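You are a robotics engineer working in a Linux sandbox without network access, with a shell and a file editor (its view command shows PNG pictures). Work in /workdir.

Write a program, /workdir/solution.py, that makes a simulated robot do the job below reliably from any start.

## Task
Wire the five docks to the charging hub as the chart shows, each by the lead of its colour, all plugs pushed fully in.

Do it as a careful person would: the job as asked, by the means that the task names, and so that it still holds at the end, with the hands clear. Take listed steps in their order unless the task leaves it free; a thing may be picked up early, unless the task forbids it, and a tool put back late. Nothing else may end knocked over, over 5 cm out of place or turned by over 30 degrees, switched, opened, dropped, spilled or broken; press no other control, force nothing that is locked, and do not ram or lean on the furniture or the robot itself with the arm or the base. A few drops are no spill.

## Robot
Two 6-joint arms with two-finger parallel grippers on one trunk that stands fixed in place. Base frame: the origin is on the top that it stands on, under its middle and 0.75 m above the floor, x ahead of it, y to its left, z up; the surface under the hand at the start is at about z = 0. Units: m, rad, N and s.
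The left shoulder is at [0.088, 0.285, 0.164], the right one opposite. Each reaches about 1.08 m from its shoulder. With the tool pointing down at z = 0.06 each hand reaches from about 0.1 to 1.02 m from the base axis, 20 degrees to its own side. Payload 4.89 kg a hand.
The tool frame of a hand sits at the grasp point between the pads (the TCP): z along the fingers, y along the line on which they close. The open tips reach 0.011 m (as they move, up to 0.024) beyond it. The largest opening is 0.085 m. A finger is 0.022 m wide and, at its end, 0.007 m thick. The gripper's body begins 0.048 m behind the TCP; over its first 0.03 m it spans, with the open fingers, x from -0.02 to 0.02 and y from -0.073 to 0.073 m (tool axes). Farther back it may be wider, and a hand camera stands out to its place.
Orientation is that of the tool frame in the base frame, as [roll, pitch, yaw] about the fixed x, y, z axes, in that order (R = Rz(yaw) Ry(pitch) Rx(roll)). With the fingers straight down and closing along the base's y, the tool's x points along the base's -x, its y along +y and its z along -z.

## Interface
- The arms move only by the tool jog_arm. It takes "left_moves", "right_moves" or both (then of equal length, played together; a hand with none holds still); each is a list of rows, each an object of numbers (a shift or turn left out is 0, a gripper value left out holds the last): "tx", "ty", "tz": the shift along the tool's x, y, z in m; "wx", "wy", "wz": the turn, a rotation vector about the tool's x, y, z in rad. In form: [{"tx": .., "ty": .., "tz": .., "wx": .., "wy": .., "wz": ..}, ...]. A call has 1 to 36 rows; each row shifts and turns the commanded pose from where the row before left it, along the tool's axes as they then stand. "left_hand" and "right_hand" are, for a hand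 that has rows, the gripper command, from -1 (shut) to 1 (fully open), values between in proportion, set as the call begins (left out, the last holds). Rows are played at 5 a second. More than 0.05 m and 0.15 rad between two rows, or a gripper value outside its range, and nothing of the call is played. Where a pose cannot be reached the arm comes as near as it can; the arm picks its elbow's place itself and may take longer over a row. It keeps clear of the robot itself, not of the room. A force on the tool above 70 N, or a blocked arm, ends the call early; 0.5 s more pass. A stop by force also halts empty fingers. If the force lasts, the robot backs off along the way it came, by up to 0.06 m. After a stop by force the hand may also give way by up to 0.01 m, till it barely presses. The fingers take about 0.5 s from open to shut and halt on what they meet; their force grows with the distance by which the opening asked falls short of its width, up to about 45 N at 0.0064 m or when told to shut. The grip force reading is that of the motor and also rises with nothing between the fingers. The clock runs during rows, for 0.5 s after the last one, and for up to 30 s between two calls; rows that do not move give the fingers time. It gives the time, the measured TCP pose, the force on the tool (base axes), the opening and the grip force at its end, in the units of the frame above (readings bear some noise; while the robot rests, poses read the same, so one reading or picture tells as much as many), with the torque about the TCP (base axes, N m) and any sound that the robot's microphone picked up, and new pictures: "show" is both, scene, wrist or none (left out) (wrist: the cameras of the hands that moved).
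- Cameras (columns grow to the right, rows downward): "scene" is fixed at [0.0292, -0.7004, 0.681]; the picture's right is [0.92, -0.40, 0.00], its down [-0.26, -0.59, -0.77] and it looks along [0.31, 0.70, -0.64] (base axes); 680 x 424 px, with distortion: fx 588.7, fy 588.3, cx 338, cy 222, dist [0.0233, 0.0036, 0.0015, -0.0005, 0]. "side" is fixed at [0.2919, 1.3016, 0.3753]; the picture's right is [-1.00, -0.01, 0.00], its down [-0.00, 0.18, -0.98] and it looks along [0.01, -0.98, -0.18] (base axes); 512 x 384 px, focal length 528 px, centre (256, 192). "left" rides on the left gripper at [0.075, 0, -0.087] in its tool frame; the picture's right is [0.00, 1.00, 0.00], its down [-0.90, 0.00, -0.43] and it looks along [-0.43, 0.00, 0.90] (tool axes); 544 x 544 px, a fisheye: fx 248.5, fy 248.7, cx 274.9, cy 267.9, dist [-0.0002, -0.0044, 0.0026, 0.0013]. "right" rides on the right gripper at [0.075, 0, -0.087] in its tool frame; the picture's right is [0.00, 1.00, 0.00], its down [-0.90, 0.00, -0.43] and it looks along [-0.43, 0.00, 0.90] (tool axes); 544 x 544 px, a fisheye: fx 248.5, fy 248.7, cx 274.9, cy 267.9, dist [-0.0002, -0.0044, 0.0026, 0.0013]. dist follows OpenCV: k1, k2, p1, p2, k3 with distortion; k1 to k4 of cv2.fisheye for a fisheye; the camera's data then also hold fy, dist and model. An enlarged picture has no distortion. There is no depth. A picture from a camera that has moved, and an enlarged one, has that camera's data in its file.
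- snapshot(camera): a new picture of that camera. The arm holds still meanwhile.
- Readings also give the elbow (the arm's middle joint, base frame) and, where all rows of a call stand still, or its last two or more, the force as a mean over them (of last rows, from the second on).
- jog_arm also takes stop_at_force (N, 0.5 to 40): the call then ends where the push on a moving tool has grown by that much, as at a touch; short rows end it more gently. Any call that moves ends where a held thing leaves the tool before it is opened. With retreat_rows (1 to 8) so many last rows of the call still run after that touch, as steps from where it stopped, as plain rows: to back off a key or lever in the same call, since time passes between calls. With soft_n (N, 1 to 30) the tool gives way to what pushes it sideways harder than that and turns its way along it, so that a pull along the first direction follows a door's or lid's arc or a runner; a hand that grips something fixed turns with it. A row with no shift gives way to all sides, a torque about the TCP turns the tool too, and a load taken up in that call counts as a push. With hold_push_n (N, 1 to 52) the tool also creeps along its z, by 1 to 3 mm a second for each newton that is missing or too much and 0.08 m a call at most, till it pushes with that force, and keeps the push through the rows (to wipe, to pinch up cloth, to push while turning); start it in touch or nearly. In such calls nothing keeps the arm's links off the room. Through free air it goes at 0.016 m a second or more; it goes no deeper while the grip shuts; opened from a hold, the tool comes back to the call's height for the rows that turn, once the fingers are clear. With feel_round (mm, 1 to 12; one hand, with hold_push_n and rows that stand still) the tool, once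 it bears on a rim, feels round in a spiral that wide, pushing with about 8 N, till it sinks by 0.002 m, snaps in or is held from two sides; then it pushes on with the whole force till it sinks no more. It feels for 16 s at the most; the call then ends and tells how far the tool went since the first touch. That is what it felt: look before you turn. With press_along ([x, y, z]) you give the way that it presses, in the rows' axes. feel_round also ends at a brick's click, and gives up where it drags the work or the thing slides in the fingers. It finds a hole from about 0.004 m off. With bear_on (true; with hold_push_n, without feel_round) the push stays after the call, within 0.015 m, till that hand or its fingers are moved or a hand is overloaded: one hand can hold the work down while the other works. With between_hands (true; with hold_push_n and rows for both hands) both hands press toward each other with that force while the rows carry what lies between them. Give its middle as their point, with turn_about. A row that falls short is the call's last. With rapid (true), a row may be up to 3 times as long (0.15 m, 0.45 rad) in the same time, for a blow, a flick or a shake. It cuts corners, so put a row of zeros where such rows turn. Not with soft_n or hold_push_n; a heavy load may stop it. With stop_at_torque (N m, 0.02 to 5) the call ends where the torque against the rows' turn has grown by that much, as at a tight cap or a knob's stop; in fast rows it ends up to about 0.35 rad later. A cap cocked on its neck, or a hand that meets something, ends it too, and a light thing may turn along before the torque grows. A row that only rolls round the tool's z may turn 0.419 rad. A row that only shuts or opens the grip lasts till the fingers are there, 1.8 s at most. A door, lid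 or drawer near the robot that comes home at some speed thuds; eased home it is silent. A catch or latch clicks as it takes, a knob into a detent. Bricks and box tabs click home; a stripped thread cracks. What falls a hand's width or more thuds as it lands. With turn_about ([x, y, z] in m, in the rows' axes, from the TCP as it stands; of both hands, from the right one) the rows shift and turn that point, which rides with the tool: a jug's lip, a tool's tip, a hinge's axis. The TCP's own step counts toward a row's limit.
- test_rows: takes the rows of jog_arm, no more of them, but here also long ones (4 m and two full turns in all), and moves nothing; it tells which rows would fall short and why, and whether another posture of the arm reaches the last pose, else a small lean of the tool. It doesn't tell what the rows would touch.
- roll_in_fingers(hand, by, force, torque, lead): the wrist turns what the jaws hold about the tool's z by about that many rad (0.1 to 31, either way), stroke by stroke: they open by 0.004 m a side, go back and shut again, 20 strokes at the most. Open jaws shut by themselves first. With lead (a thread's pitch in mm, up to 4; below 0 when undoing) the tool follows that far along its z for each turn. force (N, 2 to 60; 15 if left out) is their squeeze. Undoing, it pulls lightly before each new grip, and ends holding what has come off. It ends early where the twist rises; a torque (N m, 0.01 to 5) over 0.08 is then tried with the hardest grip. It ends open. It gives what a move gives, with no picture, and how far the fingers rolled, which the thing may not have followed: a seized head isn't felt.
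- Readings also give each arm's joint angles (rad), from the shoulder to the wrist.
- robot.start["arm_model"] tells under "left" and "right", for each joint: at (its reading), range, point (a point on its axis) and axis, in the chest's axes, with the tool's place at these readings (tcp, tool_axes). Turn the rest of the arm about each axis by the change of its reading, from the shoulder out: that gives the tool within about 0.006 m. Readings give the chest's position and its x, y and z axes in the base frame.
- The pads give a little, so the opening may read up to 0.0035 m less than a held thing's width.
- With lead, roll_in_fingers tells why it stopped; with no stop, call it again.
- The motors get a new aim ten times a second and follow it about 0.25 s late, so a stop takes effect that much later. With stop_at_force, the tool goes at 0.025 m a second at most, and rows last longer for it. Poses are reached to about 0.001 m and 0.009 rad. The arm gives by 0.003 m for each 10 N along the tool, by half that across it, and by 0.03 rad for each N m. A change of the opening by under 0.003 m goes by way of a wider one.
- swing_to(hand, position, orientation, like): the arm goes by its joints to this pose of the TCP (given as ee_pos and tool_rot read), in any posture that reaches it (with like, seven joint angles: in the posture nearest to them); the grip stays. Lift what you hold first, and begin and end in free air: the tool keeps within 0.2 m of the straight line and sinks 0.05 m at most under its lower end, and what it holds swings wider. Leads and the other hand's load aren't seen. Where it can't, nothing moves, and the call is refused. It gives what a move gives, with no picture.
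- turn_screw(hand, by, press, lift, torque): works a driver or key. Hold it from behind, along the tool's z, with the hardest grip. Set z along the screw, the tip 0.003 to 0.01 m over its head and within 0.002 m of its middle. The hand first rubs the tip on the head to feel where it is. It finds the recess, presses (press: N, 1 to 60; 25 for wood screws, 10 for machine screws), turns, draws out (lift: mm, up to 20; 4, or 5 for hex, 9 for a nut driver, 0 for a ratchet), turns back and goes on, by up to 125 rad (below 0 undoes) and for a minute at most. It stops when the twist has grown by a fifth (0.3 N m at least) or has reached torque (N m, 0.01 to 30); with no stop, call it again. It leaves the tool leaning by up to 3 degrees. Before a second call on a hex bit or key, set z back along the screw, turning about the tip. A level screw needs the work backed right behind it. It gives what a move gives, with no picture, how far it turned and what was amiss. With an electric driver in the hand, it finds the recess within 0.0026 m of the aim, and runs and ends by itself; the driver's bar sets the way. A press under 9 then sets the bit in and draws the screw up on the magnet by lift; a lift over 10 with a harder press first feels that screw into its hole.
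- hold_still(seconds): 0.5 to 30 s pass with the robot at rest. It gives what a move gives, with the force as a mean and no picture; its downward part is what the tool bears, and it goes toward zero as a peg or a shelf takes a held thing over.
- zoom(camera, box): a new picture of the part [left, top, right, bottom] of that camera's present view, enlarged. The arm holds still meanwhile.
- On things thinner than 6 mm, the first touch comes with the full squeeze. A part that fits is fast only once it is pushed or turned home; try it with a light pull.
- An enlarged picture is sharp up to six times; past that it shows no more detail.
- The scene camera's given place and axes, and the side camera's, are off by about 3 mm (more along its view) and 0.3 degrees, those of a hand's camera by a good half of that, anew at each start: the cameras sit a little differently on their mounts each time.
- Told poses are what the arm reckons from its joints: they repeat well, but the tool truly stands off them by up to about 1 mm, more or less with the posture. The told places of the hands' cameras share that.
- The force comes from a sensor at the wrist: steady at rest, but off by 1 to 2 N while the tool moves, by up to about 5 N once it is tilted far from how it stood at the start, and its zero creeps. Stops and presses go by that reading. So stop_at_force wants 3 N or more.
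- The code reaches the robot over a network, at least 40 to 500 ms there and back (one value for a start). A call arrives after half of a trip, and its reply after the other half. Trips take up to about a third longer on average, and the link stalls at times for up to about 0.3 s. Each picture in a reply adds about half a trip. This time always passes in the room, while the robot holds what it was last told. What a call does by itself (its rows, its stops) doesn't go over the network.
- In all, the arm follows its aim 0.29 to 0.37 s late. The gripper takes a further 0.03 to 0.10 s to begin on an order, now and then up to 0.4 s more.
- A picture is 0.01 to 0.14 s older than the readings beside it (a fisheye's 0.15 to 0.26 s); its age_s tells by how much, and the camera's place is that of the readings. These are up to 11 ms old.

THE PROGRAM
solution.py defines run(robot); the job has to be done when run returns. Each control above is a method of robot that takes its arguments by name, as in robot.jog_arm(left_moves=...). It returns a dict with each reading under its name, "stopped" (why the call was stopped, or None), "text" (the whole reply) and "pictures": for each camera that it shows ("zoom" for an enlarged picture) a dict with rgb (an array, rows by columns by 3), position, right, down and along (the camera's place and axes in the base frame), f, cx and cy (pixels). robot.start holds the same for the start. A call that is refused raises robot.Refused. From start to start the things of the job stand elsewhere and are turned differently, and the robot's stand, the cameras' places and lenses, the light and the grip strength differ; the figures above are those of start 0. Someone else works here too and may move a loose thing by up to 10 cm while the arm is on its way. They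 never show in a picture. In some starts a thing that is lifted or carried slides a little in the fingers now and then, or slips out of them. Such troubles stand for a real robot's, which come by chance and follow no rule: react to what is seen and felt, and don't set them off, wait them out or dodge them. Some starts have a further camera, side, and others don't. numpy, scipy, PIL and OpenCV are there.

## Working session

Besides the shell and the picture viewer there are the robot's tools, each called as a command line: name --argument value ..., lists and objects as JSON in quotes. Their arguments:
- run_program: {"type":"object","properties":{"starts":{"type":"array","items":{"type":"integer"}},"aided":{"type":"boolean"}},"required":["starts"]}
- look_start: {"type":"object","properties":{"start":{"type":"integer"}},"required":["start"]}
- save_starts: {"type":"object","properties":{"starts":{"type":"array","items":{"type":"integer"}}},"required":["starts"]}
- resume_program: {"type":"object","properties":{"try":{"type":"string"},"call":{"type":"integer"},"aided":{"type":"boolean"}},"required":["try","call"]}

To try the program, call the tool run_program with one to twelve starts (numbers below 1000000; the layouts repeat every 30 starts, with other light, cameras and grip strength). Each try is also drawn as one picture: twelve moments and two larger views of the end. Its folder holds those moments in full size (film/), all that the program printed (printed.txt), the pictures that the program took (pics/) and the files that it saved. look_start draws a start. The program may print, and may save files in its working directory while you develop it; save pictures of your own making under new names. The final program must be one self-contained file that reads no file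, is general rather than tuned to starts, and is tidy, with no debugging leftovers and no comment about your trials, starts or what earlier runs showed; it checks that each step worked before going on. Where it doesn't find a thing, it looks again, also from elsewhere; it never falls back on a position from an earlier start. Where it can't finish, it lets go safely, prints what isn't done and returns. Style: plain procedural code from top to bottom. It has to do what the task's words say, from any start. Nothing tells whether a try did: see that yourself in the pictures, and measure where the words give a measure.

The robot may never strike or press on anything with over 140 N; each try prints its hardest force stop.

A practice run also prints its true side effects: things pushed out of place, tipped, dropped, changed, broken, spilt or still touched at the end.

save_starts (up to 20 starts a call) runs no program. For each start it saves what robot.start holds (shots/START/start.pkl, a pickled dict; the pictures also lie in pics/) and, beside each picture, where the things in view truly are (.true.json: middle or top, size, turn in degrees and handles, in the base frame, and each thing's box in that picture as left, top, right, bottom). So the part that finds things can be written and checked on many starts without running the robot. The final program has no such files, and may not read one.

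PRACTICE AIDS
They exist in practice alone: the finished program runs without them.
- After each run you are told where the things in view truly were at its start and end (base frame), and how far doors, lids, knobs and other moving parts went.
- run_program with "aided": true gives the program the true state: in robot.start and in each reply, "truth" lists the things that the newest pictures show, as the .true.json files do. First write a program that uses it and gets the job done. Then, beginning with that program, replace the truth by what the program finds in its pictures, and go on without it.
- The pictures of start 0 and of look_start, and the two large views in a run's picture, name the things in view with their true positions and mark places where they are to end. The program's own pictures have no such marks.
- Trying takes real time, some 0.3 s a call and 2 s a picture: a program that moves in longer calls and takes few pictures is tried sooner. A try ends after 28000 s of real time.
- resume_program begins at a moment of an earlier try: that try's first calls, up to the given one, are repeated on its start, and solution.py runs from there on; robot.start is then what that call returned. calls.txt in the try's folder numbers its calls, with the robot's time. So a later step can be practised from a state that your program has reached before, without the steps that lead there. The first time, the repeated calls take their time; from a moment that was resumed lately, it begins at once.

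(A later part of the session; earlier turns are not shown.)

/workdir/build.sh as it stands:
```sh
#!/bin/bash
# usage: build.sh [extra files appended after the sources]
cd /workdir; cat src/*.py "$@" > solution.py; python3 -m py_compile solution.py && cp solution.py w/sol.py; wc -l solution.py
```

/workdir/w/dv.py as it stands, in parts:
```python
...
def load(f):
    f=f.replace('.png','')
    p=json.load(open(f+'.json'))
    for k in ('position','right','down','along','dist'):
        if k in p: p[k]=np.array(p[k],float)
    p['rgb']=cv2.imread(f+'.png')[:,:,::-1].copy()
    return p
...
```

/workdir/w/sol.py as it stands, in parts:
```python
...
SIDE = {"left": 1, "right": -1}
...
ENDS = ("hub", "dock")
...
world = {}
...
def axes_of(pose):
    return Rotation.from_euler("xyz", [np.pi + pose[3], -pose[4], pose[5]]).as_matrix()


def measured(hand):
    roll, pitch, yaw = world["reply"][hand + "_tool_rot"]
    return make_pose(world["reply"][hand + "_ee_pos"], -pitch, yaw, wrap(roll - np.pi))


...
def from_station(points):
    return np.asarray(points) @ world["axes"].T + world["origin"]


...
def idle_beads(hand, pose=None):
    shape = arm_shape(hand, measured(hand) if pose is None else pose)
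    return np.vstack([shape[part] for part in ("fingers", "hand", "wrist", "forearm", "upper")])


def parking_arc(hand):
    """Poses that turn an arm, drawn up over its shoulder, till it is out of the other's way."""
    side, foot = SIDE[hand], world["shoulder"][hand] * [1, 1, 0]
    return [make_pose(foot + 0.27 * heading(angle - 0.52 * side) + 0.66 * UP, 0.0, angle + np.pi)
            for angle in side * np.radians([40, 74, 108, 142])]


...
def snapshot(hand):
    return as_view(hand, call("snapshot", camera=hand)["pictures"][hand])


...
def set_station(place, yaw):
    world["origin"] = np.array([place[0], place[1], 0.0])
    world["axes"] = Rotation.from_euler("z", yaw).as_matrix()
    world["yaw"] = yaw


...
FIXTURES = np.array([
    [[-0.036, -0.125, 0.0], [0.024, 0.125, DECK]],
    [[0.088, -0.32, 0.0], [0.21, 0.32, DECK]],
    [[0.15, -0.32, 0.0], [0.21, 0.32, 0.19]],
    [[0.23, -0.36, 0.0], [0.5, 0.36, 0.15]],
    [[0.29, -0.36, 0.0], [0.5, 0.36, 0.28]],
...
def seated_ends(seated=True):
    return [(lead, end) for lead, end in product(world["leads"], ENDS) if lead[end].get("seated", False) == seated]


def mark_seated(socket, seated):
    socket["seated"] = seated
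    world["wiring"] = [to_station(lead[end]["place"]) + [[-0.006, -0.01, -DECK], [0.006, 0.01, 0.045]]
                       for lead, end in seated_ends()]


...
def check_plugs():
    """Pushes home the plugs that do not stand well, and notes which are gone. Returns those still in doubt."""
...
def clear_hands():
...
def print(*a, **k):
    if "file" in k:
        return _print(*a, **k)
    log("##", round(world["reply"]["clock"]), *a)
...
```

```bash
cd /workdir && cat src/78_check.py src/80_init.py src/90_run.py src/68_find.py src/65_survey.py
```

```text
# ---------------------------------------------------------------- checking the seated plugs

def edge_strength(view, socket, turns, shifts):
    """How well the edges in a view follow the outline of an upright plug, for each turn and shift of it."""
    corners = plug_parts(socket["kind"])[0] @ plug_frame(world["yaw"] + np.pi, np.pi / 2).T
    pixels = project(view, socket["place"] + corners)
    hull = cv2.convexHull(pixels.astype(np.float32), returnPoints=False).ravel()
    ring = np.r_[hull, hull[0]]
    along = np.r_[0, np.cumsum(np.linalg.norm(np.diff(pixels[ring], axis=0), axis=1))]
    outline = np.transpose([np.interp(np.linspace(0, along[-1], 61), along, part) for part in corners[ring].T])
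    normals = np.diff(project(view, socket["place"] + outline), axis=0)[:, ::-1] * [-1, 1]
    normals /= np.linalg.norm(normals, axis=1)[:, None]
    blur = 0.0004 * view["f"] / np.linalg.norm(socket["place"] - eye(view)[0])
    image = cv2.GaussianBlur(np.log(view["rgb"].astype(np.float32) + 8), (0, 0), blur)
    points = socket["place"] + (outline[1:] + outline[:-1]) / 2 @ turns.transpose(0, 2, 1) + shifts[:, None]
    slopes = [sample(view, points, blur * np.gradient(image, axis=axis)) for axis in (1, 0)]
    steep = np.linalg.norm(slopes[0] * normals[:, :1] + slopes[1] * normals[:, 1:], axis=2)
    return (steep / (steep + 0.03)).mean(axis=1)


def stands_home(views, socket, faint):
    """Whether the views show a plug upright and fully in its socket. White on white leaves a faint outline."""
    leans, slips = np.radians(np.arange(-20, 21, 2.5)), (-0.001, 0, 0.001)
    poses = np.array(list(product(leans, leans, [0], slips, slips, np.arange(-0.001, 0.006, 0.0007))))
    turns = Rotation.from_rotvec(poses[:, :3]).as_matrix()
    strength = np.mean([edge_strength(view, socket, turns, poses[:, 3:]) for view in views], axis=0)
    home = strength[(np.hypot(poses[:, 0], poses[:, 1]) < np.radians(4)) & (poses[:, 5] < 0.0015)].max()
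    return home > (0.42 if faint else 0.62) and home > strength.max() - 0.03


def stand_before(side):
    """Brings a hand's camera to where it sees the hub and the docks from the front, on one side."""
    for ahead, aside, height in ((-0.15, 0.12, 0.23), (-0.13, 0.16, 0.25), (-0.12, 0.1, 0.28), (-0.1, 0.05, 0.32)):
        hand = stand(from_station([ahead, side * aside, height]), -0.55, world["yaw"] + np.pi)
        if hand:
            return hand
    raise Trouble("no view of the seated plugs")


def push_home(lead, end):
    """Takes hold of a plug in its socket, sets it upright and presses it in. False if the fingers find none."""
    socket = lead[end]
    plug = level_plug(socket["kind"], np.zeros(3), 0.0)
    for lean, hand in product((STEEP_TILT, GRASP_TILT), hands()):
        pose = socket_pose(socket, grip_on(plug, lean), 0.0, [0, 0, 0.002 - PLUGS[socket["kind"]]["tip"]])
        if reachable(hand, pose, above(drawn_back(pose, 0.05), 0.03), at_socket=True):
            break
    else:
        raise Trouble("the socket is out of reach")
    travel(hand, drawn_back(pose, 0.05), at_socket=True)
    set_fingers(hand, plug["width"] + 0.02)
    follow(hand, [pose], stop_at_force=6)
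    found = abs(set_fingers(hand, 0.0) - plug["width"]) < 0.005
    if found:
        press(hand, 16, rows=15, soft_n=2)
    leave_plug(hand, lead, end, lead["dock" if end == "hub" else "hub"]["place"])
    return found


def doubtful_ends():
    """Looks at the seated plugs from two sides and returns those that stand askew or are gone."""
    views = []
    for side in (1, -1):
        hand = stand_before(side)
        views.append([zoom(hand, lead[end]["place"] + 0.012 * UP, 0.035) for lead, end in seated_ends()])
    return [(lead, end) for (lead, end), pair in zip(seated_ends(), zip(*views))
            if not stands_home(pair, lead[end], lead["colour"] == "white" and end == "dock")]


def check_plugs():
    """Pushes home the plugs that do not stand well, and notes which are gone. Returns those still in doubt."""
    doubts = doubtful_ends()
    for _ in range(2):
        if not doubts:
            break
        for lead, end in doubts:
            print(f"the {lead['colour']} plug does not stand well in the {end}")
            try:
                mark_seated(lead[end], push_home(lead, end))
            except Trouble as trouble:
                print(trouble)
        doubts = doubtful_ends()
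    world["sounds"].clear()
    return doubts


# ---------------------------------------------------------------- the job

def set_up(robot):
    start = robot.start
    world.clear()
    world.update({"robot": robot, "reply": start, "sounds": set(), "leads": [], "shoulder": {}, "parked": {}, "mount": {},
                  "lens": {}, "camera error": {}, "wiring": [], "held": None, "out": "right",
                  "fixtures": np.array([[[0.0, -1.0, 0.0], [1.0, 1.0, 0.2]]])})
    set_station([0, 0], 0.0)
    for hand in SIDE:
        pose = measured(hand)
        view = as_view(hand, start["pictures"][hand]) if hand in start["pictures"] else snapshot(hand)
        tool = axes_of(pose)
        world["lens"][hand] = view
        world["mount"][hand] = (tool.T @ (view["told"][0] - pose[:3]), view["told"][1] @ tool)
        world["camera error"][hand] = np.zeros(6)
        world["shoulder"][hand] = np.add(start["chest position"], start["arm_model"][hand]["point"][0])
        world["parked"][hand] = idle_beads(hand, parking_arc(hand)[-1])


def order_leads(leads):
    """Notes where each lead lies. The docks are served from the middle outward, away from the finished leads."""
    hand = next(filter(None, (stand(from_station([-0.05, y, 0.42]), 0.05, np.pi) for y in (0.0, 0.08, -0.08))), None)
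    if not hand:
        raise Trouble("no view of the table")
    table = table_map(snapshot(hand))
    for lead in leads:
        spots = plug_spots(table, lead["colour"])[:2] or [from_station([-0.1, 0.0, 0.0])]
        lead["last seen"] = spots[0]
        lead["rank"] = round(abs(to_station(lead["dock"]["place"])[1]) / 0.135), -max(spot[0] for spot in spots)
    return sorted(leads, key=lambda lead: lead["rank"])


def survey():
    """Finds the hub, the docks and the leads, and reads the chart."""
    sockets = find_station()
    ports = measure_hub()
    return order_leads(read_chart(ports, [measure_dock(rough) for rough in sockets]))


def connect(lead):
    """Seats both ends of a lead, first the hub's. A way of handling a plug that fails gives place to the next."""
    before, ways, lead["tried"] = np.zeros(3), [], []
    for _ in range(14):
        end = next((end for end in ENDS if not lead[end].get("seated")), None)
        if not end:
            return
        try:
            plug = find_plug(lead, lead[end]["kind"])
            if not ways or np.linalg.norm(plug["front"] - before) > 0.015:
                before, ways = plug["front"], [seat_plug, move_plug, tow_plug]
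            while ways and not ways.pop(0)(lead, end, plug) and not world["held"]:
                pass
        except Trouble as trouble:
            print(f"{lead['colour']} lead, {end} end: {trouble}")
        free_hand(lead[end])
        if "pop" in world["sounds"]:
            check_plugs()


def clear_hands():
    if world["held"]:
        set_down(world["held"]["hand"])
    for hand in hands():
        try:
            park(hand)
        except Trouble as trouble:
            print(trouble)


def run(robot):
    set_up(robot)
    doubts = []
    for _ in range(4):
        try:
            world["leads"] = world["leads"] or survey()
            for lead in world["leads"]:
                connect(lead)
            doubts = check_plugs()
            if not seated_ends(False):
                break
        except (Trouble, robot.Refused) as trouble:
            print(trouble)
            clear_hands()
    clear_hands()
    if not world["leads"]:
        print("not done: no lead is plugged in")
    for lead, end in seated_ends(False) + doubts:
        print(f"not done: the {lead['colour']} lead is not fully plugged into the {end}")
# ---------------------------------------------------------------- finding a lead's plugs

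def anchor_of(lead):
    """Where the lead is fast, if one of its plugs is seated."""
    seated = [lead[end] for end in ENDS if lead[end].get("seated")]
    return seated[0]["place"] + 0.036 * UP if seated else None


def side_views(hand, seen):
    """Poses that show a plug from another side than a sighting does, the nearest first."""
    now, middle, poses = measured(hand), seen["front"] - BODY / 2 * seen["way"], []
    for slant, ahead, height in product((0.75, -0.75, 0.45, -0.45, 0.0), (0.0, 0.4, -0.4), (0.25, 0.32)):
        sight = -unit(UP + slant * np.cross(UP, seen["way"]) + ahead * seen["way"])
        place = middle + height * sight / sight[2]
        if abs(slant - slant_of(seen)) < 0.45 or box_gap(beads(middle - 0.03 * sight, place, 0.0, 20), FIXTURES) == 0:
            continue
        for yaw in now[5] + np.radians(np.arange(0, 360, 45)):
            if abs(sight @ heading(yaw + np.pi / 2)) < 0.45:
                tilt = np.clip(np.arctan2(sight @ heading(yaw), -sight[2]) + 0.25, -0.4, 0.65)
                poses.append(camera_pose(hand, place, tilt, yaw))
    return (pose for pose in sorted(poses, key=lambda pose: leg_length(now, pose)) if reachable(hand, pose))


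def measure_plug(hand, lead, seen):
    """Adds a view from the side to a sighting and returns the plug, or None if it is none."""
    kinds = [lead[end]["kind"] for end in ENDS if not lead[end].get("seated")]
    spot = seen["front"] - BODY / 2 * seen["way"]
    for pose in islice(side_views(hand, seen), 0, 25, 24):
        try:
            travel(hand, pose)
        except Trouble:
            continue
        second = sight_plug(zoom(hand, spot, 0.05), lead["colour"], spot)
        plug = second and second["way"] @ seen["way"] > 0.4 and plug_from([seen, second], kinds)
        if plug:
            return plug
    return plug_from([seen], kinds) if seen["misfit"] < 0.15 else None


def find_plug(lead, kind):
    """The lead's loose plug of this kind; failing that, its other loose plug."""
    x, y = lead["last seen"][:2]
    front, other = world["origin"][0] - 0.09, None
    for number, place in enumerate(([np.clip(x, 0.22, 0.42), np.clip(0.7 * y, -0.2, 0.2)], [front, 0.0], [0.34, 0.2],
                                    [0.34, -0.2], [front + 0.12, 0.0], [0.22, 0.1], [0.22, -0.1])):
        hand = stand([*place, 0.38], 0.1, np.pi)
        if not hand:
            continue
        world["table"], sightings = table_map(snapshot(hand)), []
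        for spot in plug_spots(world["table"], lead["colour"]):
            seen = sight_plug(zoom(hand, spot, 0.045), lead["colour"], spot)
            if seen:
                width = PLUGS[kind]["width"] + 0.005 * abs(slant_of(seen))
                sightings.append((abs(seen["width"] - width) + 0.01 * seen["misfit"], seen))
                if sightings[-1][0] < 0.0015:
                    break
        for _, seen in sorted(sightings, key=lambda sighting: sighting[0])[:3]:
            plug = measure_plug(hand, lead, seen)
            if plug and plug["kind"] == kind:
                lead["last seen"] = plug["front"]
                return plug
            other = other or plug
        if other and number > 0:
            return other
    raise Trouble(f"no loose {lead['colour']} plug is to be seen")


def trace_cable(lead, plug):
    """Looks at the cable behind a plug. Returns the view, and places and ways along it, 0.01 apart."""
    middle = plug["front"] - 0.1 * plug["way"]
    for share in (0.0, 0.3, 0.6, 1.0):
        hand = stand([*(middle[:2] + share * ([0.3, 0.0] - middle[:2])), 0.36], 0.25, np.pi)
        if hand:
            break
    else:
        raise Trouble("no view of the cable")
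    seen = lead_in(zoom(hand, middle, 0.11), lead["colour"])
    view = seen["view"]
    place, way, stretch = plug["front"] - 0.03 * plug["frame"][:, 0], -plug["way"], []
    place = at_height(view, place, plug["low"] + 0.002)
    for _ in range(18):
        ways = np.array([heading(yaw_of(way) + turn) for turn in np.radians(np.arange(-45, 46, 3))])
        colour = sample(view, place + ways[:, None] * np.linspace(0.004, 0.016, 7)[:, None], seen["share"])
        if colour.mean(axis=1).max() < 0.3:
            break
        way = unit(colour.mean(axis=1) ** 4 @ ways)
        place = place + 0.01 * way
        stretch.append((place, way))
    return seen, stretch


# ---------------------------------------------------------------- the survey

# Boxes in the station's frame that the arms keep out of: hub, docks, docked things, the leaning chart.
FIXTURES = np.array([
    [[-0.036, -0.125, 0.0], [0.024, 0.125, DECK]],
    [[0.088, -0.32, 0.0], [0.21, 0.32, DECK]],
    [[0.15, -0.32, 0.0], [0.21, 0.32, 0.19]],
    [[0.23, -0.36, 0.0], [0.5, 0.36, 0.15]],
    [[0.29, -0.36, 0.0], [0.5, 0.36, 0.28]],
])


def stand(place, tilt, yaw, among=None):
    """Brings a hand's camera to a place, fingers open. Returns that hand, or None if neither gets there."""
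    for hand in among or hands():
        pose = camera_pose(hand, place, tilt, yaw)
        if reachable(hand, pose):
            try:
                travel(hand, pose)
            except Trouble as trouble:
                print(trouble)
                continue
            if world["reply"][hand + "_grip_width"] < 0.07:
                set_fingers(hand, 0.085)
            return hand
    return None


def find_station():
    """Sets the station's frame roughly and returns the rough places of the docks' sockets."""
    for place in ([0.33, 0.0, 0.42], [0.42, -0.1, 0.45], [0.42, 0.1, 0.45], [0.25, 0.0, 0.45]):
        hand = stand(place, 0.0, np.pi)
        if hand:
            view = snapshot(hand)
            sockets = spot_docks(view) if spot_hub(view) else None
            if sockets:
                world["fixtures"] = FIXTURES
                return sockets
            set_station([0, 0], 0.0)
    raise Trouble("the hub and its docks are not to be seen")


def measure_hub():
    """Looks at the ports from several sides with each hand; this also calibrates the cameras."""
    middle, sightings = from_station([0, 0, DECK]), []
    for hand in hands():
        for turn, height in ((0, 0.33), (1.2, 0.33), (1.2, 0.17), (0, 0.17), (-1.2, 0.17), (-1.2, 0.33)):
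            if stand(middle + height * UP, 0.2, world["yaw"] + np.pi + turn, [hand]):
                sightings += spot_ports(zoom(hand, middle, 0.3 * height + 0.005))
    if len(sightings) < 15 or fit_hub(sightings) > 0.0015:
        raise Trouble("the hub's ports could not be measured")
    return [{"place": place, "kind": "wide"} for place in port_places([*world["origin"][:2], world["yaw"]])]


def measure_dock(rough):
    """A dock's socket, with the lettering on the dock's front."""
    for offset in ([-0.13, 0, 0.17], [-0.11, 0, 0.22], [-0.12, 0.08, 0.2], [-0.12, -0.08, 0.2], [-0.15, 0, 0.3]):
        hand = stand(rough + world["axes"] @ offset, -0.3, world["yaw"] + np.pi)
        if hand:
            view = zoom(hand, rough - 0.01 * world["axes"][:, 0], 0.06)
            socket = spot_socket(view, rough)
            name = dock_name(view, socket["place"]) if socket else None
            if name is not None:
                return {**socket, "name": name}
    raise Trouble("a dock's socket or name could not be made out")


def zoom_on(hand, patches):
    points = np.reshape(patches, (-1, 3))
    return zoom(hand, points.mean(axis=0), 0.55 * np.ptp(points, axis=0).max() + 0.02)


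def read_chart(ports, docks):
    """The leads that the chart asks for, each with its colour, port and dock."""
    yaw = world["yaw"] + np.pi
    for aside, high in ((0.0, 0.0), (0.08, 0.03), (-0.08, 0.03), (0.0, 0.06), (0.15, 0.0), (-0.15, 0.0)):
        hand = stand(from_station([0.0, aside / 3, 0.34 + high]), 0.1, yaw)
        view = hand and zoom(hand, from_station([0, 0, DECK]), 0.105)
        hand = hand and stand(from_station([0.1, aside, 0.42 + high]), -0.55, yaw)
        rows = hand and spot_chart(snapshot(hand))
        if not rows:
            continue
        numbers = zoom_on(hand, [row["number"] for row in rows])
        names = zoom_on(hand, [row["name"] for row in rows])
        port_of = pair_up([lettering(sample(numbers, row["number"]), light=True) for row in rows],
                          [port_number(view, port["place"]) for port in ports])
        dock_of = pair_up([lettering(sample(names, row["name"])) for row in rows], [dock["name"] for dock in docks])
        if port_of is not None and dock_of is not None:
            return [{"colour": row["colour"], "hub": ports[port], "dock": docks[dock]}
                    for row, port, dock in zip(rows, port_of, dock_of)]
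    raise Trouble("the chart could not be read")
```

```bash
cd /workdir && cat w/dbg.py && cat w/lg.sh && cat w/t23.py && ls runs | tail -30
```

```text
import time, pickle, json
np.set_printoptions(precision=4, suppress=True, linewidth=200)
_call = call
CAP = 1500
DBG = {"n": 0, "truth": {}, "t0": time.time(), "pic": 0}
def log(*a):
    with open("log.txt", "a") as f:
        print(*a, file=f)
def call(name, **arguments):
    r = _call(name, **arguments)
    DBG["n"] += 1
    if r.get("clock", 0) > CAP:
        log("## CAP")
        raise SystemExit
    for t in r.get("truth") or []:
        DBG["truth"][t["name"]] = t
    if r.get("pictures"):
        DBG["pic"] += 1
        with open("truth.jsonl", "a") as f:
            f.write(json.dumps({"n": DBG["n"], "pic": DBG["pic"], "tag": DBG.get("tag"), "truth": r.get("truth"),
              "cam": {h: e.tolist() for h, e in world["camera error"].items()}, "origin": world["origin"].tolist(), "yaw": world.get("yaw", 0),
              "hand": arguments.get("camera"), "pose": {h: measured(h).tolist() for h in SIDE}}) + "\n")
    ex = [l[:200] for l in r["text"].split("\n") if l and not l.startswith(("left_", "right_", "chest", "clock", "left j", "right j"))]
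    hand = next((h for h in SIDE if h + "_moves" in arguments), None)
    if hand:
        m = measured(hand)
        log(f"  [{DBG['n']}] t={r['clock']} {hand} n={len(arguments[hand+'_moves'])} {m[:3]} {np.degrees(m[3:]).round(1)} F={r[hand+'_force']} w={r[hand+'_grip_width']}", {k: v for k, v in arguments.items() if not k.endswith("moves") and k != "press_along"} or "", ex or "")
    else:
        log(f"  [{DBG['n']}] pic{DBG['pic']} {name} {arguments}")
    return r
_print = print
def print(*a, **k):
    if "file" in k:
        return _print(*a, **k)
    log("##", round(world["reply"]["clock"]), *a)
def truth_of(colour, kind):
    return DBG["truth"].get(colour + (" wide" if kind == "wide" else " small") + " plug")
def inspect(hand):
    held = world["held"]
    if not DBG["truth"]: return
    DBG["tag"] = "inhand " + held["lead"]["colour"] + " " + held["plug"]["kind"]
    pose = measured(hand)
    zoom(hand, pose[:3] + axes_of(pose) @ [-0.003, 0, 0.03], 0.04)
    DBG["tag"] = None
    t = truth_of(held["lead"]["colour"], held["plug"]["kind"])
    if t and held["plug"]["kind"] != "cable":
        F = axes_of(pose) @ held["grip"][1].T
        c = pose[:3] - F @ held["grip"][0] - F[:, 0] * (0.036 - t["size"][2] / 2)
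        log("##    inhand pic", DBG["pic"], hand, "err", (F.T @ (np.array(t["centre"]) - c) * 1e3).round(1), "tilt", t["tilt"], "thought", round(np.degrees(np.arccos(-F[2, 0]))), "w", world["reply"][hand + "_grip_width"])
def note(lead, end, p):
    t = truth_of(lead["colour"], p["kind"]); s = ""
    if t:
        c = p["front"] - plug_frame(*p["lie"][:2:-1])[:, 0] * (0.036 - t["size"][2] / 2)
        s = f"true slope {90 - t['tilt']} err {((c - np.array(t['centre'])) * 1e3).round(1)}"
    print(lead["colour"], end, p["kind"], "pic", DBG["pic"], p["front"][:2].round(3), np.degrees(p["lie"][3:]).round(), "low", round(p["low"] * 1e3), "views", len(p["sightings"]), "mis", round(p["misfit"], 2), s)
def _wrap(name, before=None, after=None):
    f = globals()[name]
    def g(*a, **k):
        if before: before(*a, **k)
        t0 = time.process_time()
        r = f(*a, **k)
        if after: after(r, time.process_time() - t0, *a, **k)
        return r
    globals()[name] = g
for _n in ("move_plug", "tow_plug", "seat_plug"):
    _wrap(_n, after=lambda r, dt, *a, _n=_n, **k: log("##   ", _n, r, round(dt, 1), "s to", world["reply"]["clock"]))
_wrap("find_plug", after=lambda p, dt, lead, kind: note(lead, "hub" if kind == "wide" else "dock", p))
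def _grasped(r, dt, hand, *a, **k):
    if k.get("skew"): log("##    skew", round(np.degrees(k["skew"])))
    inspect(hand)
_wrap("grasp", after=_grasped)
_wrap("survey", after=lambda r, dt: print([(l["colour"], float(to_station(l["hub"]["place"])[1].round(2)), float(to_station(l["dock"]["place"])[1].round(3))) for l in r]))
def _plug(hand, socket, turn): DBG["plug"] = (hand, socket, turn, world["held"]["grip"])
_wrap("plug_in", before=_plug)
def _pressed(r, dt, hand, force, **k):
    if "plug" not in DBG: return
    _, socket, turn, grip = DBG["plug"]
    print("   press", socket["kind"], hand, round(np.degrees(turn)), k, ((measured(hand) - socket_pose(socket, grip, turn))[:3] * 1000).round(1), world["sounds"])
_wrap("press", after=_pressed)
_wrap("lay_down", after=lambda r, dt, hand, *a: log("##    laid", r, hand, measured(hand)[:2].round(2), np.degrees(measured(hand)[3:]).round(), round(dt, 1), "s"))
_wrap("bring_to_hub", after=lambda r, dt, hand, lead, turn: log("##    other end at", lead["last seen"][:2].round(2)))
def _followed(r, dt, hand, path, *a, **k):
    if r and DBG.get("leaving"): print("   LEAVE STOP", r[:60], measured(hand).round(3), world["reply"][hand + "_force"])
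_wrap("follow", after=_followed)
_wrap("leave_plug", before=lambda *a: DBG.update(leaving=True), after=lambda *a: DBG.update(leaving=False))
_wrap("bring_round", after=lambda r, dt, hand, socket, turn: measured(hand)[4] > 0 and log("##    no way round"))
def _checked(r, dt):
    DBG["tag"] = None
    for lead, end in seated_ends():
        t = truth_of(lead["colour"], lead[end]["kind"])
        if t:
            off = (np.array(t["centre"]) - lead[end]["place"]) * 1000
            if np.hypot(*off[:2]) > 2.5 or off[2] > 15.6 or t["tilt"] > 4:
                print("   TRUTH BAD", lead["colour"], end, off.round(1), t["tilt"])
def _check(*a):
    print("check", world["sounds"]); DBG["tag"] = "check"; DBG.pop("plug", None)
    json.dump([{"colour": l["colour"], **{e: {"place": l[e]["place"].tolist(), "kind": l[e]["kind"], "seated": bool(l[e].get("seated"))} for e in ENDS}} for l in world["leads"]], open(f"leads{DBG['pic']}.json", "w"))
_wrap("check_plugs", before=_check, after=_checked)
DBG["es"] = []
_wrap("edge_strength", after=lambda r, dt, view, socket, turns, shifts: DBG["es"].append((r, (np.arccos(np.clip(turns[:, 2, 2], -1, 1)) < np.radians(4)) & (shifts[:, 2] < 0.0015))))
def _home(r, dt, views, socket, faint):
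    s = (DBG["es"][0][0] + DBG["es"][1][0]) / 2; h = s[DBG["es"][0][1]].max(); DBG["es"].clear()
    if h < 0.75 or s.max() - h > 0.01: log("##    stands", r, socket["kind"], to_station(socket["place"])[:2].round(2), round(float(h), 2), round(float(s.max() - h), 3))
_wrap("stands_home", after=_home)
_wrap("push_home", after=lambda r, dt, lead, end: print("   pushed", r, world["sounds"]))
#!/bin/bash
# usage: lg.sh run_start [full]
for r in "$@"; do echo "=== $r"; grep '^##' /workdir/runs/$r/log.txt | sed 's/ \+/ /g; s/^## //; s/true slope.*err/e/; s/{.feel_round.: /r/; s/{.rows.: 15, .soft_n.: 2}/soft/; s/ low 0 views 2//' | grep -v "inhand\|_plug True\|other end\|seat_plug False" | cut -c1-130; done
import json,sys,glob
for run in sorted(glob.glob(f'/workdir/runs/{sys.argv[1]}_start*')):
    hist={}
    for l in open(run+'/truth.jsonl'):
        r=json.loads(l)
        for t in r['truth'] or []:
            if t['name'].endswith('plug') and 0.042<t['centre'][2]<0.0495 and t['tilt']<30:
                h=hist.setdefault(t['name'][:-5],[])
                v=(t['tilt'],round(t['centre'][2]*1000))
                if not h or abs(h[-1][1][0]-v[0])>1 or h[-1][1][1]!=v[1]: h.append((r['n'],v))
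    print(run[-11:],'; '.join(k+' '+' '.join(f"[{n}]{a}°/{z}" for n,(a,z) in h) for k,h in hist.items() if max(a for n,(a,z) in h)>2))
009_start39
009_start45
009_start46
009_start55
010_start30
010_start31
011_start30
011_start31
011_start34
011_start45
012_start31
012_start34
012_start37
012_start45
012_start54
012_start56
013_start34
014_start34
015_start34
016_start34
017_start31
017_start34
017_start37
017_start45
017_start54
017_start56
018_start67
018_start75
018_start80
018_start86
```

```bash
cd /workdir && for r in runs/017_* runs/018_*; do echo == $r; grep '^##.*press' $r/log.txt | sed 's/ \+/ /g; s/^## //' | cut -c1-110; done | awk '{print}' | grep -v "^$" | python3 -c "
import sys,re
for l in sys.stdin:
    m=re.search(r'\[ ?(-?[\d.]+) +(-?[\d.]+) +(-?[\d.]+) ?\]',l)
    if not m: print(l.strip()); continue
    x,y,z=map(float,m.groups())
    if (x*x+y*y)**.5>2.2 or 'snap' not in l: print('  ',l.strip())
"; python3 w/t23.py 018; python3 w/t23.py 017; ls runs/018_start86; cat runs/018_start86/printed.txt | tail -20
```

```text
== runs/017_start31
   683 press flat left 0 {'feel_round': 4} [-3. 0.2 -7.3] {'snap'}
== runs/017_start34
   562 press flat left 0 {'feel_round': 5} [ 0.3 -0.9 -6.2] set()
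   566 press flat left 0 {'rows': 15, 'soft_n': 2} [-0.3 -0.6 -7.6] set()
   588 press flat left 0 {'feel_round': 7} [ 0.3 -1.1 -7.6] set()
   592 press flat left 0 {'rows': 15, 'soft_n': 2} [-0.7 -1. -8.9] set()
   614 press flat left 0 {'feel_round': 10} [-1.8 0.4 -7.1] set()
   618 press flat left 0 {'rows': 15, 'soft_n': 2} [-2.6 0.4 -7.7] set()
   701 press flat left 0 {'feel_round': 5} [ 0.9 -0.6 -6.3] set()
   845 press flat left 0 {'feel_round': 4} [-2.5 1.5 -6.3] {'snap'}
== runs/017_start37
   624 press flat left 0 {'feel_round': 4} [-3. 0.9 -7.7] {'snap'}
   980 press flat left 0 {'feel_round': 7} [-1.7 -2.3 -6.8] set()
   984 press flat left 0 {'rows': 15, 'soft_n': 2} [-3.5 -3. -8.4] set()
   1013 press flat left 0 {'feel_round': 10} [ 3.4 0.6 -7.1] set()
   1017 press flat left 0 {'rows': 15, 'soft_n': 2} [ 1.8 0.1 -8.7] set()
== runs/017_start45
   430 press flat left 0 {'feel_round': 4} [-0.8 1.8 -2.1] set()
   434 press flat left 0 {'rows': 15, 'soft_n': 2} [-3.3 0.8 -5.5] set()
   462 press flat left 0 {'feel_round': 5} [-2.2 0.1 -9.3] set()
   466 press flat left 0 {'rows': 15, 'soft_n': 2} [-2.2 0.1 -9.4] set()
   1111 press flat left 0 {'feel_round': 5} [-2.7 0.3 -7.1] set()
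   1115 press flat left 0 {'rows': 15, 'soft_n': 2} [-3.9 0.2 -7.9] set()
   1137 press flat left 0 {'feel_round': 7} [-1.3 -2.3 -6.1] {'snap'}
== runs/017_start54
   306 press wide right 0 {'feel_round': 4} [-2.2 -0.1 -9.3] {'snap'}
   993 press flat left 0 {'feel_round': 5} [-1.8 1.6 -4.3] set()
   997 press flat left 0 {'rows': 15, 'soft_n': 2} [-3.7 0.8 -8. ] {'snap'}
== runs/017_start56
   1353 press flat left 0 {'feel_round': 7} [-0.5 -1. -7.4] set()
   1356 press flat left 0 {'rows': 15, 'soft_n': 2} [-1.8 -0.7 -8.9] set()
   1383 press flat left 0 {'feel_round': 10} [ 2.7 -0.5 -8.2] set()
   1386 press flat left 0 {'rows': 15, 'soft_n': 2} [ 1.7 -0.7 -8.8] set()
== runs/018_start67
== runs/018_start75
== runs/018_start80
   344 press round left 0 {'feel_round': 4} [-2.7 0.6 -9.5] {'snap'}
== runs/018_start86
   138 press wide left 0 {'feel_round': 4} [ -2.5 -0.6 -12. ] {'snap'}
   656 press flat left 0 {'feel_round': 4} [ -4.8 -1.8 -10.8] {'snap'}
   828 press flat right 0 {'feel_round': 4} [ 7.3 0.9 -10.1] set()
   831 press flat right 0 {'rows': 15, 'soft_n': 2} [ 7.1 0.9 -10.5] set()
018_start67 green wide [75]3°/44 [188]5°/44 [250]3°/44; white small [273]3°/45
018_start75 yellow wide [129]1°/44 [268]3°/44
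018_start80 yellow small [149]4°/44
018_start86 white small [275]3°/46
017_start31 red small [218]3°/45 [370]1°/45; white small [301]3°/45
017_start34 yellow wide [78]1°/44 [231]4°/44 [378]2°/44; red wide [127]3°/44; green small [258]10°/46
017_start37 yellow small [101]3°/44 [367]1°/44 [477]3°/44; white small [240]3°/45 [477]10°/46; red wide [268]3°/45
017_start45 yellow wide [75]1°/44 [149]16°/49 [419]19°/49; white wide [149]4°/44 [190]2°/44; blue small [284]4°/44 [419]2°/44; red small [356]22°/46; green wide [386]4°/44 [419]2°/44; green small [419]5°/46
017_start54 white wide [129]2°/44 [175]4°/44; white small [175]6°/45; green small [377]3°/45
017_start56 blue wide [205]1°/44 [504]4°/44; green wide [492]0°/44 [636]4°/44
calls.txt
film
film.png
leads143.json
log.txt
pics
printed.txt
solution.py
truth.jsonl
```

```bash
cd /workdir && ls w | head -100; grep -n "pickle" w/*.py | head; grep -n "t=6[2-7][0-9]" runs/018_start86/log.txt | cut -c1-330
```

```text
c31.png
c34.png
c39.png
c46.png
c55.png
cases.pkl
dbg.py
dv.py
ed.py
exp1.py
exp2.py
fmap.py
kin.py
lg.sh
lib0.py
lib1.py
m.png
m1.png
m2.png
montage.py
mp.py
off.py
pk.py
sc0.png
sc1.png
sc2.png
sc3.png
sc4.png
sol.py
src_bak_012
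t1.py
t10.py
t11.py
t12.py
t13.py
t14.py
t15.py
t16.py
t17.py
t18.py
t19.py
t2.py
t20.py
t21.py
t22.py
t23.py
t24.py
t3.py
t4.py
t5.py
t6.py
t7.py
t8.py
t9.py
truth.py
x_skew.py
x_wd.py
w/dbg.py:3:import time, pickle, json
w/lib0.py:1:import numpy as np, cv2, pickle, time
w/lib0.py:32:    pickle.dump(pic,open(name+'.pkl','wb')); return pic
w/sol.py:1691:import time, pickle, json
w/t11.py:2:import time, pickle
w/t11.py:4:r=R(); r.start=pickle.load(open('/workdir/shots/1/start.pkl','rb'))
w/t13.py:2:import pickle
w/t13.py:4:r=R(); r.start=pickle.load(open('/workdir/shots/1/start.pkl','rb'))
w/t14.py:2:import pickle,time
w/t14.py:4:r=R(); r.start=pickle.load(open('/workdir/shots/1/start.pkl','rb'))
298:  [256] t=622.5 left n=12 [ 0.1978 -0.0504  0.0663] [ -0.3  50.8 159.9] F=[3.4, -1.7, -3.8] w=0.0852  
299:  [257] t=624.0 left n=2 [ 0.1978 -0.0504  0.0663] [ -0.3  50.8 159.9] F=[3.0, -1.9, -3.6] w=0.0417 {'left_hand': -0.0117647058823529} 
301:  [259] t=625.6 left n=3 [ 0.1971 -0.0509  0.0462] [ -0.   51.4 159.7] F=[3.3, -1.8, -3.7] w=0.0237 {'left_hand': -0.43529411764705883} 
302:  [260] t=627.5 left n=3 [ 0.1971 -0.0513  0.0268] [  0.3  51.1 158.9] F=[2.5, -1.6, -3.3] w=0.0237 {'stop_at_force': 6} 
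303:  [261] t=628.8 left n=2 [ 0.1971 -0.0513  0.0268] [  0.3  51.1 158.9] F=[2.6, -1.4, -3.4] w=0.0132 {'left_hand': -1.0} 
306:  [263] t=631.2 left n=8 [ 0.2222 -0.077   0.1401] [  0.   51.1 159.2] F=[2.7, -1.7, -4.3] w=0.0132  
307:  [264] t=638.1 left n=31 [ 0.4031 -0.37    0.1359] [   0.1  -35.2 -179.8] F=[-0.6, 2.1, 1.3] w=0.0129  
308:  [265] t=641.4 left n=5 [ 0.403  -0.3694  0.0819] [ -0.3 -34.9 179.4] F=[-0.8, 2.5, 1.5] w=0.0129 {'stop_at_force': 8} 
309:  [266] t=643.7 left n=12 [ 0.4028 -0.3691  0.0667] [   0.   -35.1 -179.9] F=[-0.9, 1.7, 2.3] w=0.0129 {'stop_at_force': 3} ["stopped in row 8 (left hand): the force on the tool changed by as much as was asked; the commanded pose now lies on the row's line, as far along as the tool got"]
310:  [267] t=645.4 left n=5 [ 0.4143 -0.3694  0.0692] [  -0.   -35.  -179.9] F=[-0.9, 2.4, 0.9] w=0.0129  
311:  [268] t=646.8 left n=5 [ 0.4146 -0.3694  0.0663] [  -0.   -35.  -179.9] F=[-0.9, 2.3, 1.5] w=0.0129 {'stop_at_force': 3} ["stopped in row 4 (left hand): the force on the tool changed by as much as was asked; the commanded pose now lies on the row's line, as far along as the tool got"]
312:  [269] t=656.1 left n=3 [ 0.41   -0.3712  0.0552] [  -0.4  -37.  -179.4] F=[-0.3, 2.5, 2.3] w=0.0132 {'hold_push_n': 16, 'feel_round': 4} ['the left tool went since the first touch: [-0.0044, -0.0015, -0.0098]', 'heard: snap', 'stopped in row 3 (left hand): it sank and bears again, or is held from two sides; the commanded p
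314:  [270] t=657.4 left n=2 [ 0.41   -0.3712  0.0551] [  -0.4  -37.  -179.4] F=[-0.3, 2.5, 1.3] w=0.024 {'left_hand': -0.4305882352941177} 
315:  [271] t=660.2 left n=3 [ 0.3831 -0.3719  0.0908] [  -0.4  -37.  -179.4] F=[-0.5, 2.5, 0.6] w=0.024 {'stop_at_force': 6} 
316:  [272] t=670.2 left n=9 [ 0.3827 -0.4625  0.2502] [  28.   -36.9 -179.4] F=[-0.4, 1.2, 1.2] w=0.024 {'stop_at_force': 4} 
318:  [273] t=673.5 left n=13 [0.2866 0.0272 0.2848] [  0.1   5.5 179.7] F=[0.6, -1.5, -1.2] w=0.024  
319:  [274] t=675.0 left n=2 [0.2866 0.0272 0.2848] [  0.1   5.5 179.7] F=[0.4, -1.2, -1.7] w=0.0852 {'left_hand': 1.0} 
323:  [278] t=678.7 left n=8 [ 0.053  -0.0506  0.2488] [ -0.   -7.2 179.9] F=[0.4, 0.1, -1.0] w=0.0852  
```

```bash
cd /workdir && head -30 w/x_wd.py; sed -n 268,274p runs/018_start86/calls.txt | cut -c1-200; cat runs/018_start86/leads143.json | head -c 600; echo; sed -n 1,30p src/50_station.py; ls shots | tr '\n' ' '
```

```text
def xsetup(robot):
    world.clear()
    world.update({"robot": robot, "reply": robot.start, "sounds": [], "held": None, "wiring": [],
                  "shoulder": {h: np.array([0.06, 0.42 * SIDE[h], 0.164]) for h in SIDE}})
def tr(r):
    return [(t["name"][:7], t["centre"], t["tilt"]) for t in r.get("truth") or [] if "plug" in t["name"] and t["centre"][2] > 0.02]
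def run(robot):
    xsetup(robot)
    hand = min(SIDE, key=lambda h: measured(h)[2])
    def rep(tag):
        r = world["reply"]
        s = robot.snapshot(camera=hand)
        print(tag, r["clock"], measured(hand).round(3), r[hand + "_force"], r[hand + "_torque"], r["stopped"], world["sounds"], [t for t in tr(s) if t[0][:2] in ("bl", "gr")])
    set_fingers(hand, world["reply"][hand + "_grip_width"] + FINGER_PLAY)
    ax = axes_of(measured(hand))[:, 2]
    shift(hand, -0.045 * ax, 0.7); rep("back")
    a = measured(hand)
    shift(hand, (0.25 - a[2]) * UP, stop_at_force=3); rep("up"); print(world["reply"]["text"][:600])
    follow(hand, [a], 0.7)
    shift(hand, [0, 0.1, 0.04], stop_at_force=3); rep("side")
    shift(hand, (0.25 - measured(hand)[2]) * UP, stop_at_force=3); rep("up")
268 646.8 s jog_arm
269 656.1 s jog_arm
270 657.4 s jog_arm
271 660.2 s jog_arm
272 670.2 s jog_arm
273 673.5 s jog_arm
274 675.0 s jog_arm
[{"colour": "green", "hub": {"place": [0.3242230701723912, -0.1395175161732238, 0.03], "kind": "wide", "seated": true}, "dock": {"place": [0.4356200622124769, -0.09965192752051685, 0.03], "kind": "flat", "seated": true}}, {"colour": "yellow", "hub": {"place": [0.32422973688924867, -0.09951751672878772, 0.03], "kind": "wide", "seated": true}, "dock": {"place": [0.4351543814322827, -0.23460315002643797, 0.03], "kind": "round", "seated": true}}, {"colour": "blue", "hub": {"place": [0.3242430703229636, -0.019517517839915566, 0.03], "kind": "wide", "seated": true}, "dock": {"place": [0.435851024677
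# ---------------------------------------------------------------- the hub and the docks

def top_view(view, middle, size, step):
    """A level patch as the robot faces it: its points, and the picture laid onto them."""
    points = grid(np.asarray(middle, float), -world["axes"][:, 0], -world["axes"][:, 1], size, step)
    return points, sample(view, points)


def box_shape(size, step, length, width, turn=0.0):
    """A soft-edged rectangle in the middle of a patch, its length across the columns."""
    down, right = grid(np.zeros(2), [1, 0], [0, 1], size, step).transpose(2, 0, 1)
    along, across = right * np.cos(turn) - down * np.sin(turn), right * np.sin(turn) + down * np.cos(turn)
    inside = np.minimum(length / 2 - abs(along), width / 2 - abs(across))
    return np.clip(inside / step + 0.5, 0, 1).astype(np.float32)


def disc_shape(size, step, diameter):
    radius = np.linalg.norm(grid(np.zeros(2), [1, 0], [0, 1], size, step), axis=2)
    return np.clip((diameter / 2 - radius) / step + 0.5, 0, 1).astype(np.float32)


def likeness(image, pattern, noise):
    """Normalised correlation of a pattern centred on each pixel; contrast under the noise counts little."""
    image, pattern = image.astype(np.float32), (pattern - pattern.mean()).astype(np.float32)
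    mean, square = (cv2.blur(part, pattern.shape[::-1]) for part in (image, image * image))
    spread = np.sqrt(np.maximum(square - mean * mean, 0) + noise ** 2)
    return cv2.filter2D(image, -1, pattern / pattern.size / pattern.std()) / spread


def peak(score):
0 1 10 11 12 13 14 15 16 17 18 19 2 20 21 22 23 24 25 26 27 28 29 3 4 5 6 7 8 9 
```

save_starts --starts '[86,45,34]'

```text
shots/86: start.pkl, pics/000_scene.true.json, pics/000_right.true.json, pics/000_left.true.json, pics/000_side.true.json
shots/45: start.pkl, pics/000_scene.true.json, pics/000_right.true.json, pics/000_left.true.json, pics/000_side.true.json
shots/34: start.pkl, pics/000_scene.true.json, pics/000_right.true.json, pics/000_left.true.json, pics/000_side.true.json
```

```bash
cd /workdir && grep -n "def set_station" -A8 src/50_station.py; ls runs/017_start45/*.json; grep -n "check\|TRUTH" runs/017_start45/log.txt | head; tail -3 runs/017_start45/calls.txt; tail -12 runs/017_start45/log.txt | cut -c1-200
```

```text
38:def set_station(place, yaw):
39-    world["origin"] = np.array([place[0], place[1], 0.0])
40-    world["axes"] = Rotation.from_euler("z", yaw).as_matrix()
41-    world["yaw"] = yaw
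42-
43-
44-def spot_hub(view):
45-    """Sets the station's frame roughly, from the hub's dark top. False if the view does not show it."""
46-    set_station([0, 0], 0.0)
runs/017_start45/leads109.json
493:## 1151 check {'snap'}
519:## 1162    TRUTH BAD yellow hub [ 4.7  5.5 19. ] 19
520:## 1162    TRUTH BAD red dock [ 0.5 -7.2 16. ] 21
521:## 1162    TRUTH BAD green dock [-0.4 -1.1 16. ] 5
440 1166.6 s zoom
441 1167.0 s zoom
442 1174.9 s jog_arm
  [434] pic124 zoom {'camera': 'left', 'box': [271, 192, 361, 282]}
  [435] pic125 zoom {'camera': 'left', 'box': [121, 250, 211, 340]}
  [436] pic126 zoom {'camera': 'left', 'box': [406, 196, 496, 286]}
  [437] pic127 zoom {'camera': 'left', 'box': [395, 246, 485, 336]}
  [438] pic128 zoom {'camera': 'left', 'box': [379, 195, 469, 285]}
  [439] pic129 zoom {'camera': 'left', 'box': [448, 242, 538, 332]}
  [440] pic130 zoom {'camera': 'left', 'box': [311, 192, 401, 282]}
  [441] pic131 zoom {'camera': 'left', 'box': [317, 249, 407, 339]}
## 1162    TRUTH BAD yellow hub [ 4.7  5.5 19. ] 19
## 1162    TRUTH BAD red dock [ 0.5 -7.2 16. ] 21
## 1162    TRUTH BAD green dock [-0.4 -1.1 16. ] 5
  [442] t=1174.9 left n=34 [-0.0441  0.6691  0.6592] [  0.    0.1 -38. ] F=[0.3, 0.7, -0.2] w=0.085  
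```

```bash
cd /workdir && cat > w/mkres.py <<'EOF'
import sys, json, glob, pickle, numpy as np
sys.path.insert(0, '/workdir/w')
run = sys.argv[1]; start = run.split('start')[1]
import importlib.util
src = ''.join(open(f).read() for f in sorted(glob.glob('/workdir/src/*.py')))
g = {}; exec(src, g)
class R: pass
r = R(); r.start = pickle.load(open(f'/workdir/shots/{start}/start.pkl', 'rb'))
g['set_up'](r); W = g['world']
last = [json.loads(l) for l in open(f'/workdir/runs/{run}/truth.jsonl')][-1]
leads = json.load(open(sorted(glob.glob(f'/workdir/runs/{run}/leads*.json'))[0]))
data = {"shoulder": {h: W['shoulder'][h].tolist() for h in W['shoulder']}, "cam": last['cam'], "origin": last['origin'], "yaw": last['yaw'], "leads": leads}
open('/workdir/w/res.py', 'w').write(f'''
RES = {data!r}
def restore(robot):
    world.clear()
    world.update({{"robot": robot, "reply": robot.start, "sounds": set(), "leads": [], "shoulder": {{}}, "parked": {{}}, "mount": {{}},
                  "lens": {{}}, "camera error": {{}}, "wiring": [], "held": None, "out": "right", "fixtures": FIXTURES}})
    set_station(RES["origin"][:2], RES["yaw"])
    for hand in SIDE:
        world["camera error"][hand] = np.array(RES["cam"][hand])
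    for hand in SIDE:
        pose = measured(hand); view = snapshot(hand); tool = axes_of(pose)
        world["lens"][hand] = view
        world["mount"][hand] = (tool.T @ (view["told"][0] - pose[:3]), view["told"][1] @ tool)
        world["shoulder"][hand] = np.array(RES["shoulder"][hand])
        world["parked"][hand] = idle_beads(hand, parking_arc(hand)[-1])
    world["out"] = min(SIDE, key=lambda h: measured(h)[2])
    for l in RES["leads"]:
        world["leads"].append({{"colour": l["colour"], "tried": [], "last seen": from_station([-0.1, 0, 0]), **{{e: {{**l[e], "place": np.array(l[e]["place"])}} for e in ENDS}}}})
    mark_seated(world["leads"][0]["hub"], world["leads"][0]["hub"]["seated"])
''')
EOF
python3 w/mkres.py 017_start45 && cat > w/x_home.py <<'EOF'
CAP = 3000
def run(robot):
    restore(robot)
    print("doubts", [(l["colour"], e) for l, e in check_plugs()], [(l["colour"], e) for l, e in seated_ends(False)])
    clear_hands()
EOF
./build.sh w/dbg.py w/res.py w/x_home.py
```

```text
1819 solution.py
```

resume_program --try "017_start45" --call 441 --aided true

```text
start 45: the program ran to its end; ended at 1399 s after 115 calls; force stops 0; side effects: none; picture: runs/020_start45/film.png
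truly, at the start (base frame, m): red charging lead middle [0.068, 0.217, 0.002]; red wide plug middle [0.02, 0.124, 0.005], turned 165.0 degrees; red small plug middle [0.062, 0.113, 0.004], turned 165.0 degrees; blue charging lead middle [0.138, 0.182, 0.002]; blue wide plug middle [0.126, 0.078, 0.005], turned -174.0 degrees; blue small plug middle [0.17, 0.082, 0.006], turned -174.0 degrees; green charging lead middle [0.226, -0.229, 0.002]; green wide plug middle [0.178, -0.136, 0.005], turned 15.0 degrees; green small plug middle [0.221, -0.126, 0.004], turned 15.0 degrees; yellow charging lead middle [0.283, 0.289, 0.002]; yellow wide plug middle [0.249, 0.19, 0.005], turned 173.0 degrees; yellow small plug middle [0.293, 0.184, 0.006], turned 173.0 degrees; white charging lead middle [0.151, -0.225, 0.002]; white wide plug middle [0.091, -0.139, 0.005], turned 23.0 degrees; white small plug middle [0.132, -0.123, 0.004], turned 23.0 degrees; docked phone middle [0.448, 0.27, 0.105], turned -90.0 degrees
truly, at the end (base frame, m): red charging lead middle [0.333, 0.158, 0.112]; red wide plug middle [0.274, 0.04, 0.044], turned 90.0 degrees; red small plug middle [0.386, 0.27, 0.045], turned -91.0 degrees; blue charging lead middle [0.357, 0.065, 0.066]; blue wide plug middle [0.274, 0.08, 0.044], turned 88.0 degrees; blue small plug middle [0.386, 0.135, 0.044], turned 138.0 degrees; green charging lead middle [0.367, -0.065, 0.09]; green wide plug middle [0.273, -0.04, 0.044], turned 90.0 degrees; green small plug middle [0.386, 0.0, 0.045], turned 89.0 degrees; yellow charging lead middle [0.379, -0.038, 0.076]; yellow wide plug middle [0.275, 0.0, 0.044], turned 90.0 degrees; yellow small plug middle [0.386, -0.135, 0.043], turned 90.0 degrees; white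 charging lead middle [0.353, -0.173, 0.064]; white wide plug middle [0.274, -0.08, 0.044], turned 89.0 degrees; white small plug middle [0.385, -0.27, 0.045], turned -90.0 degrees
```

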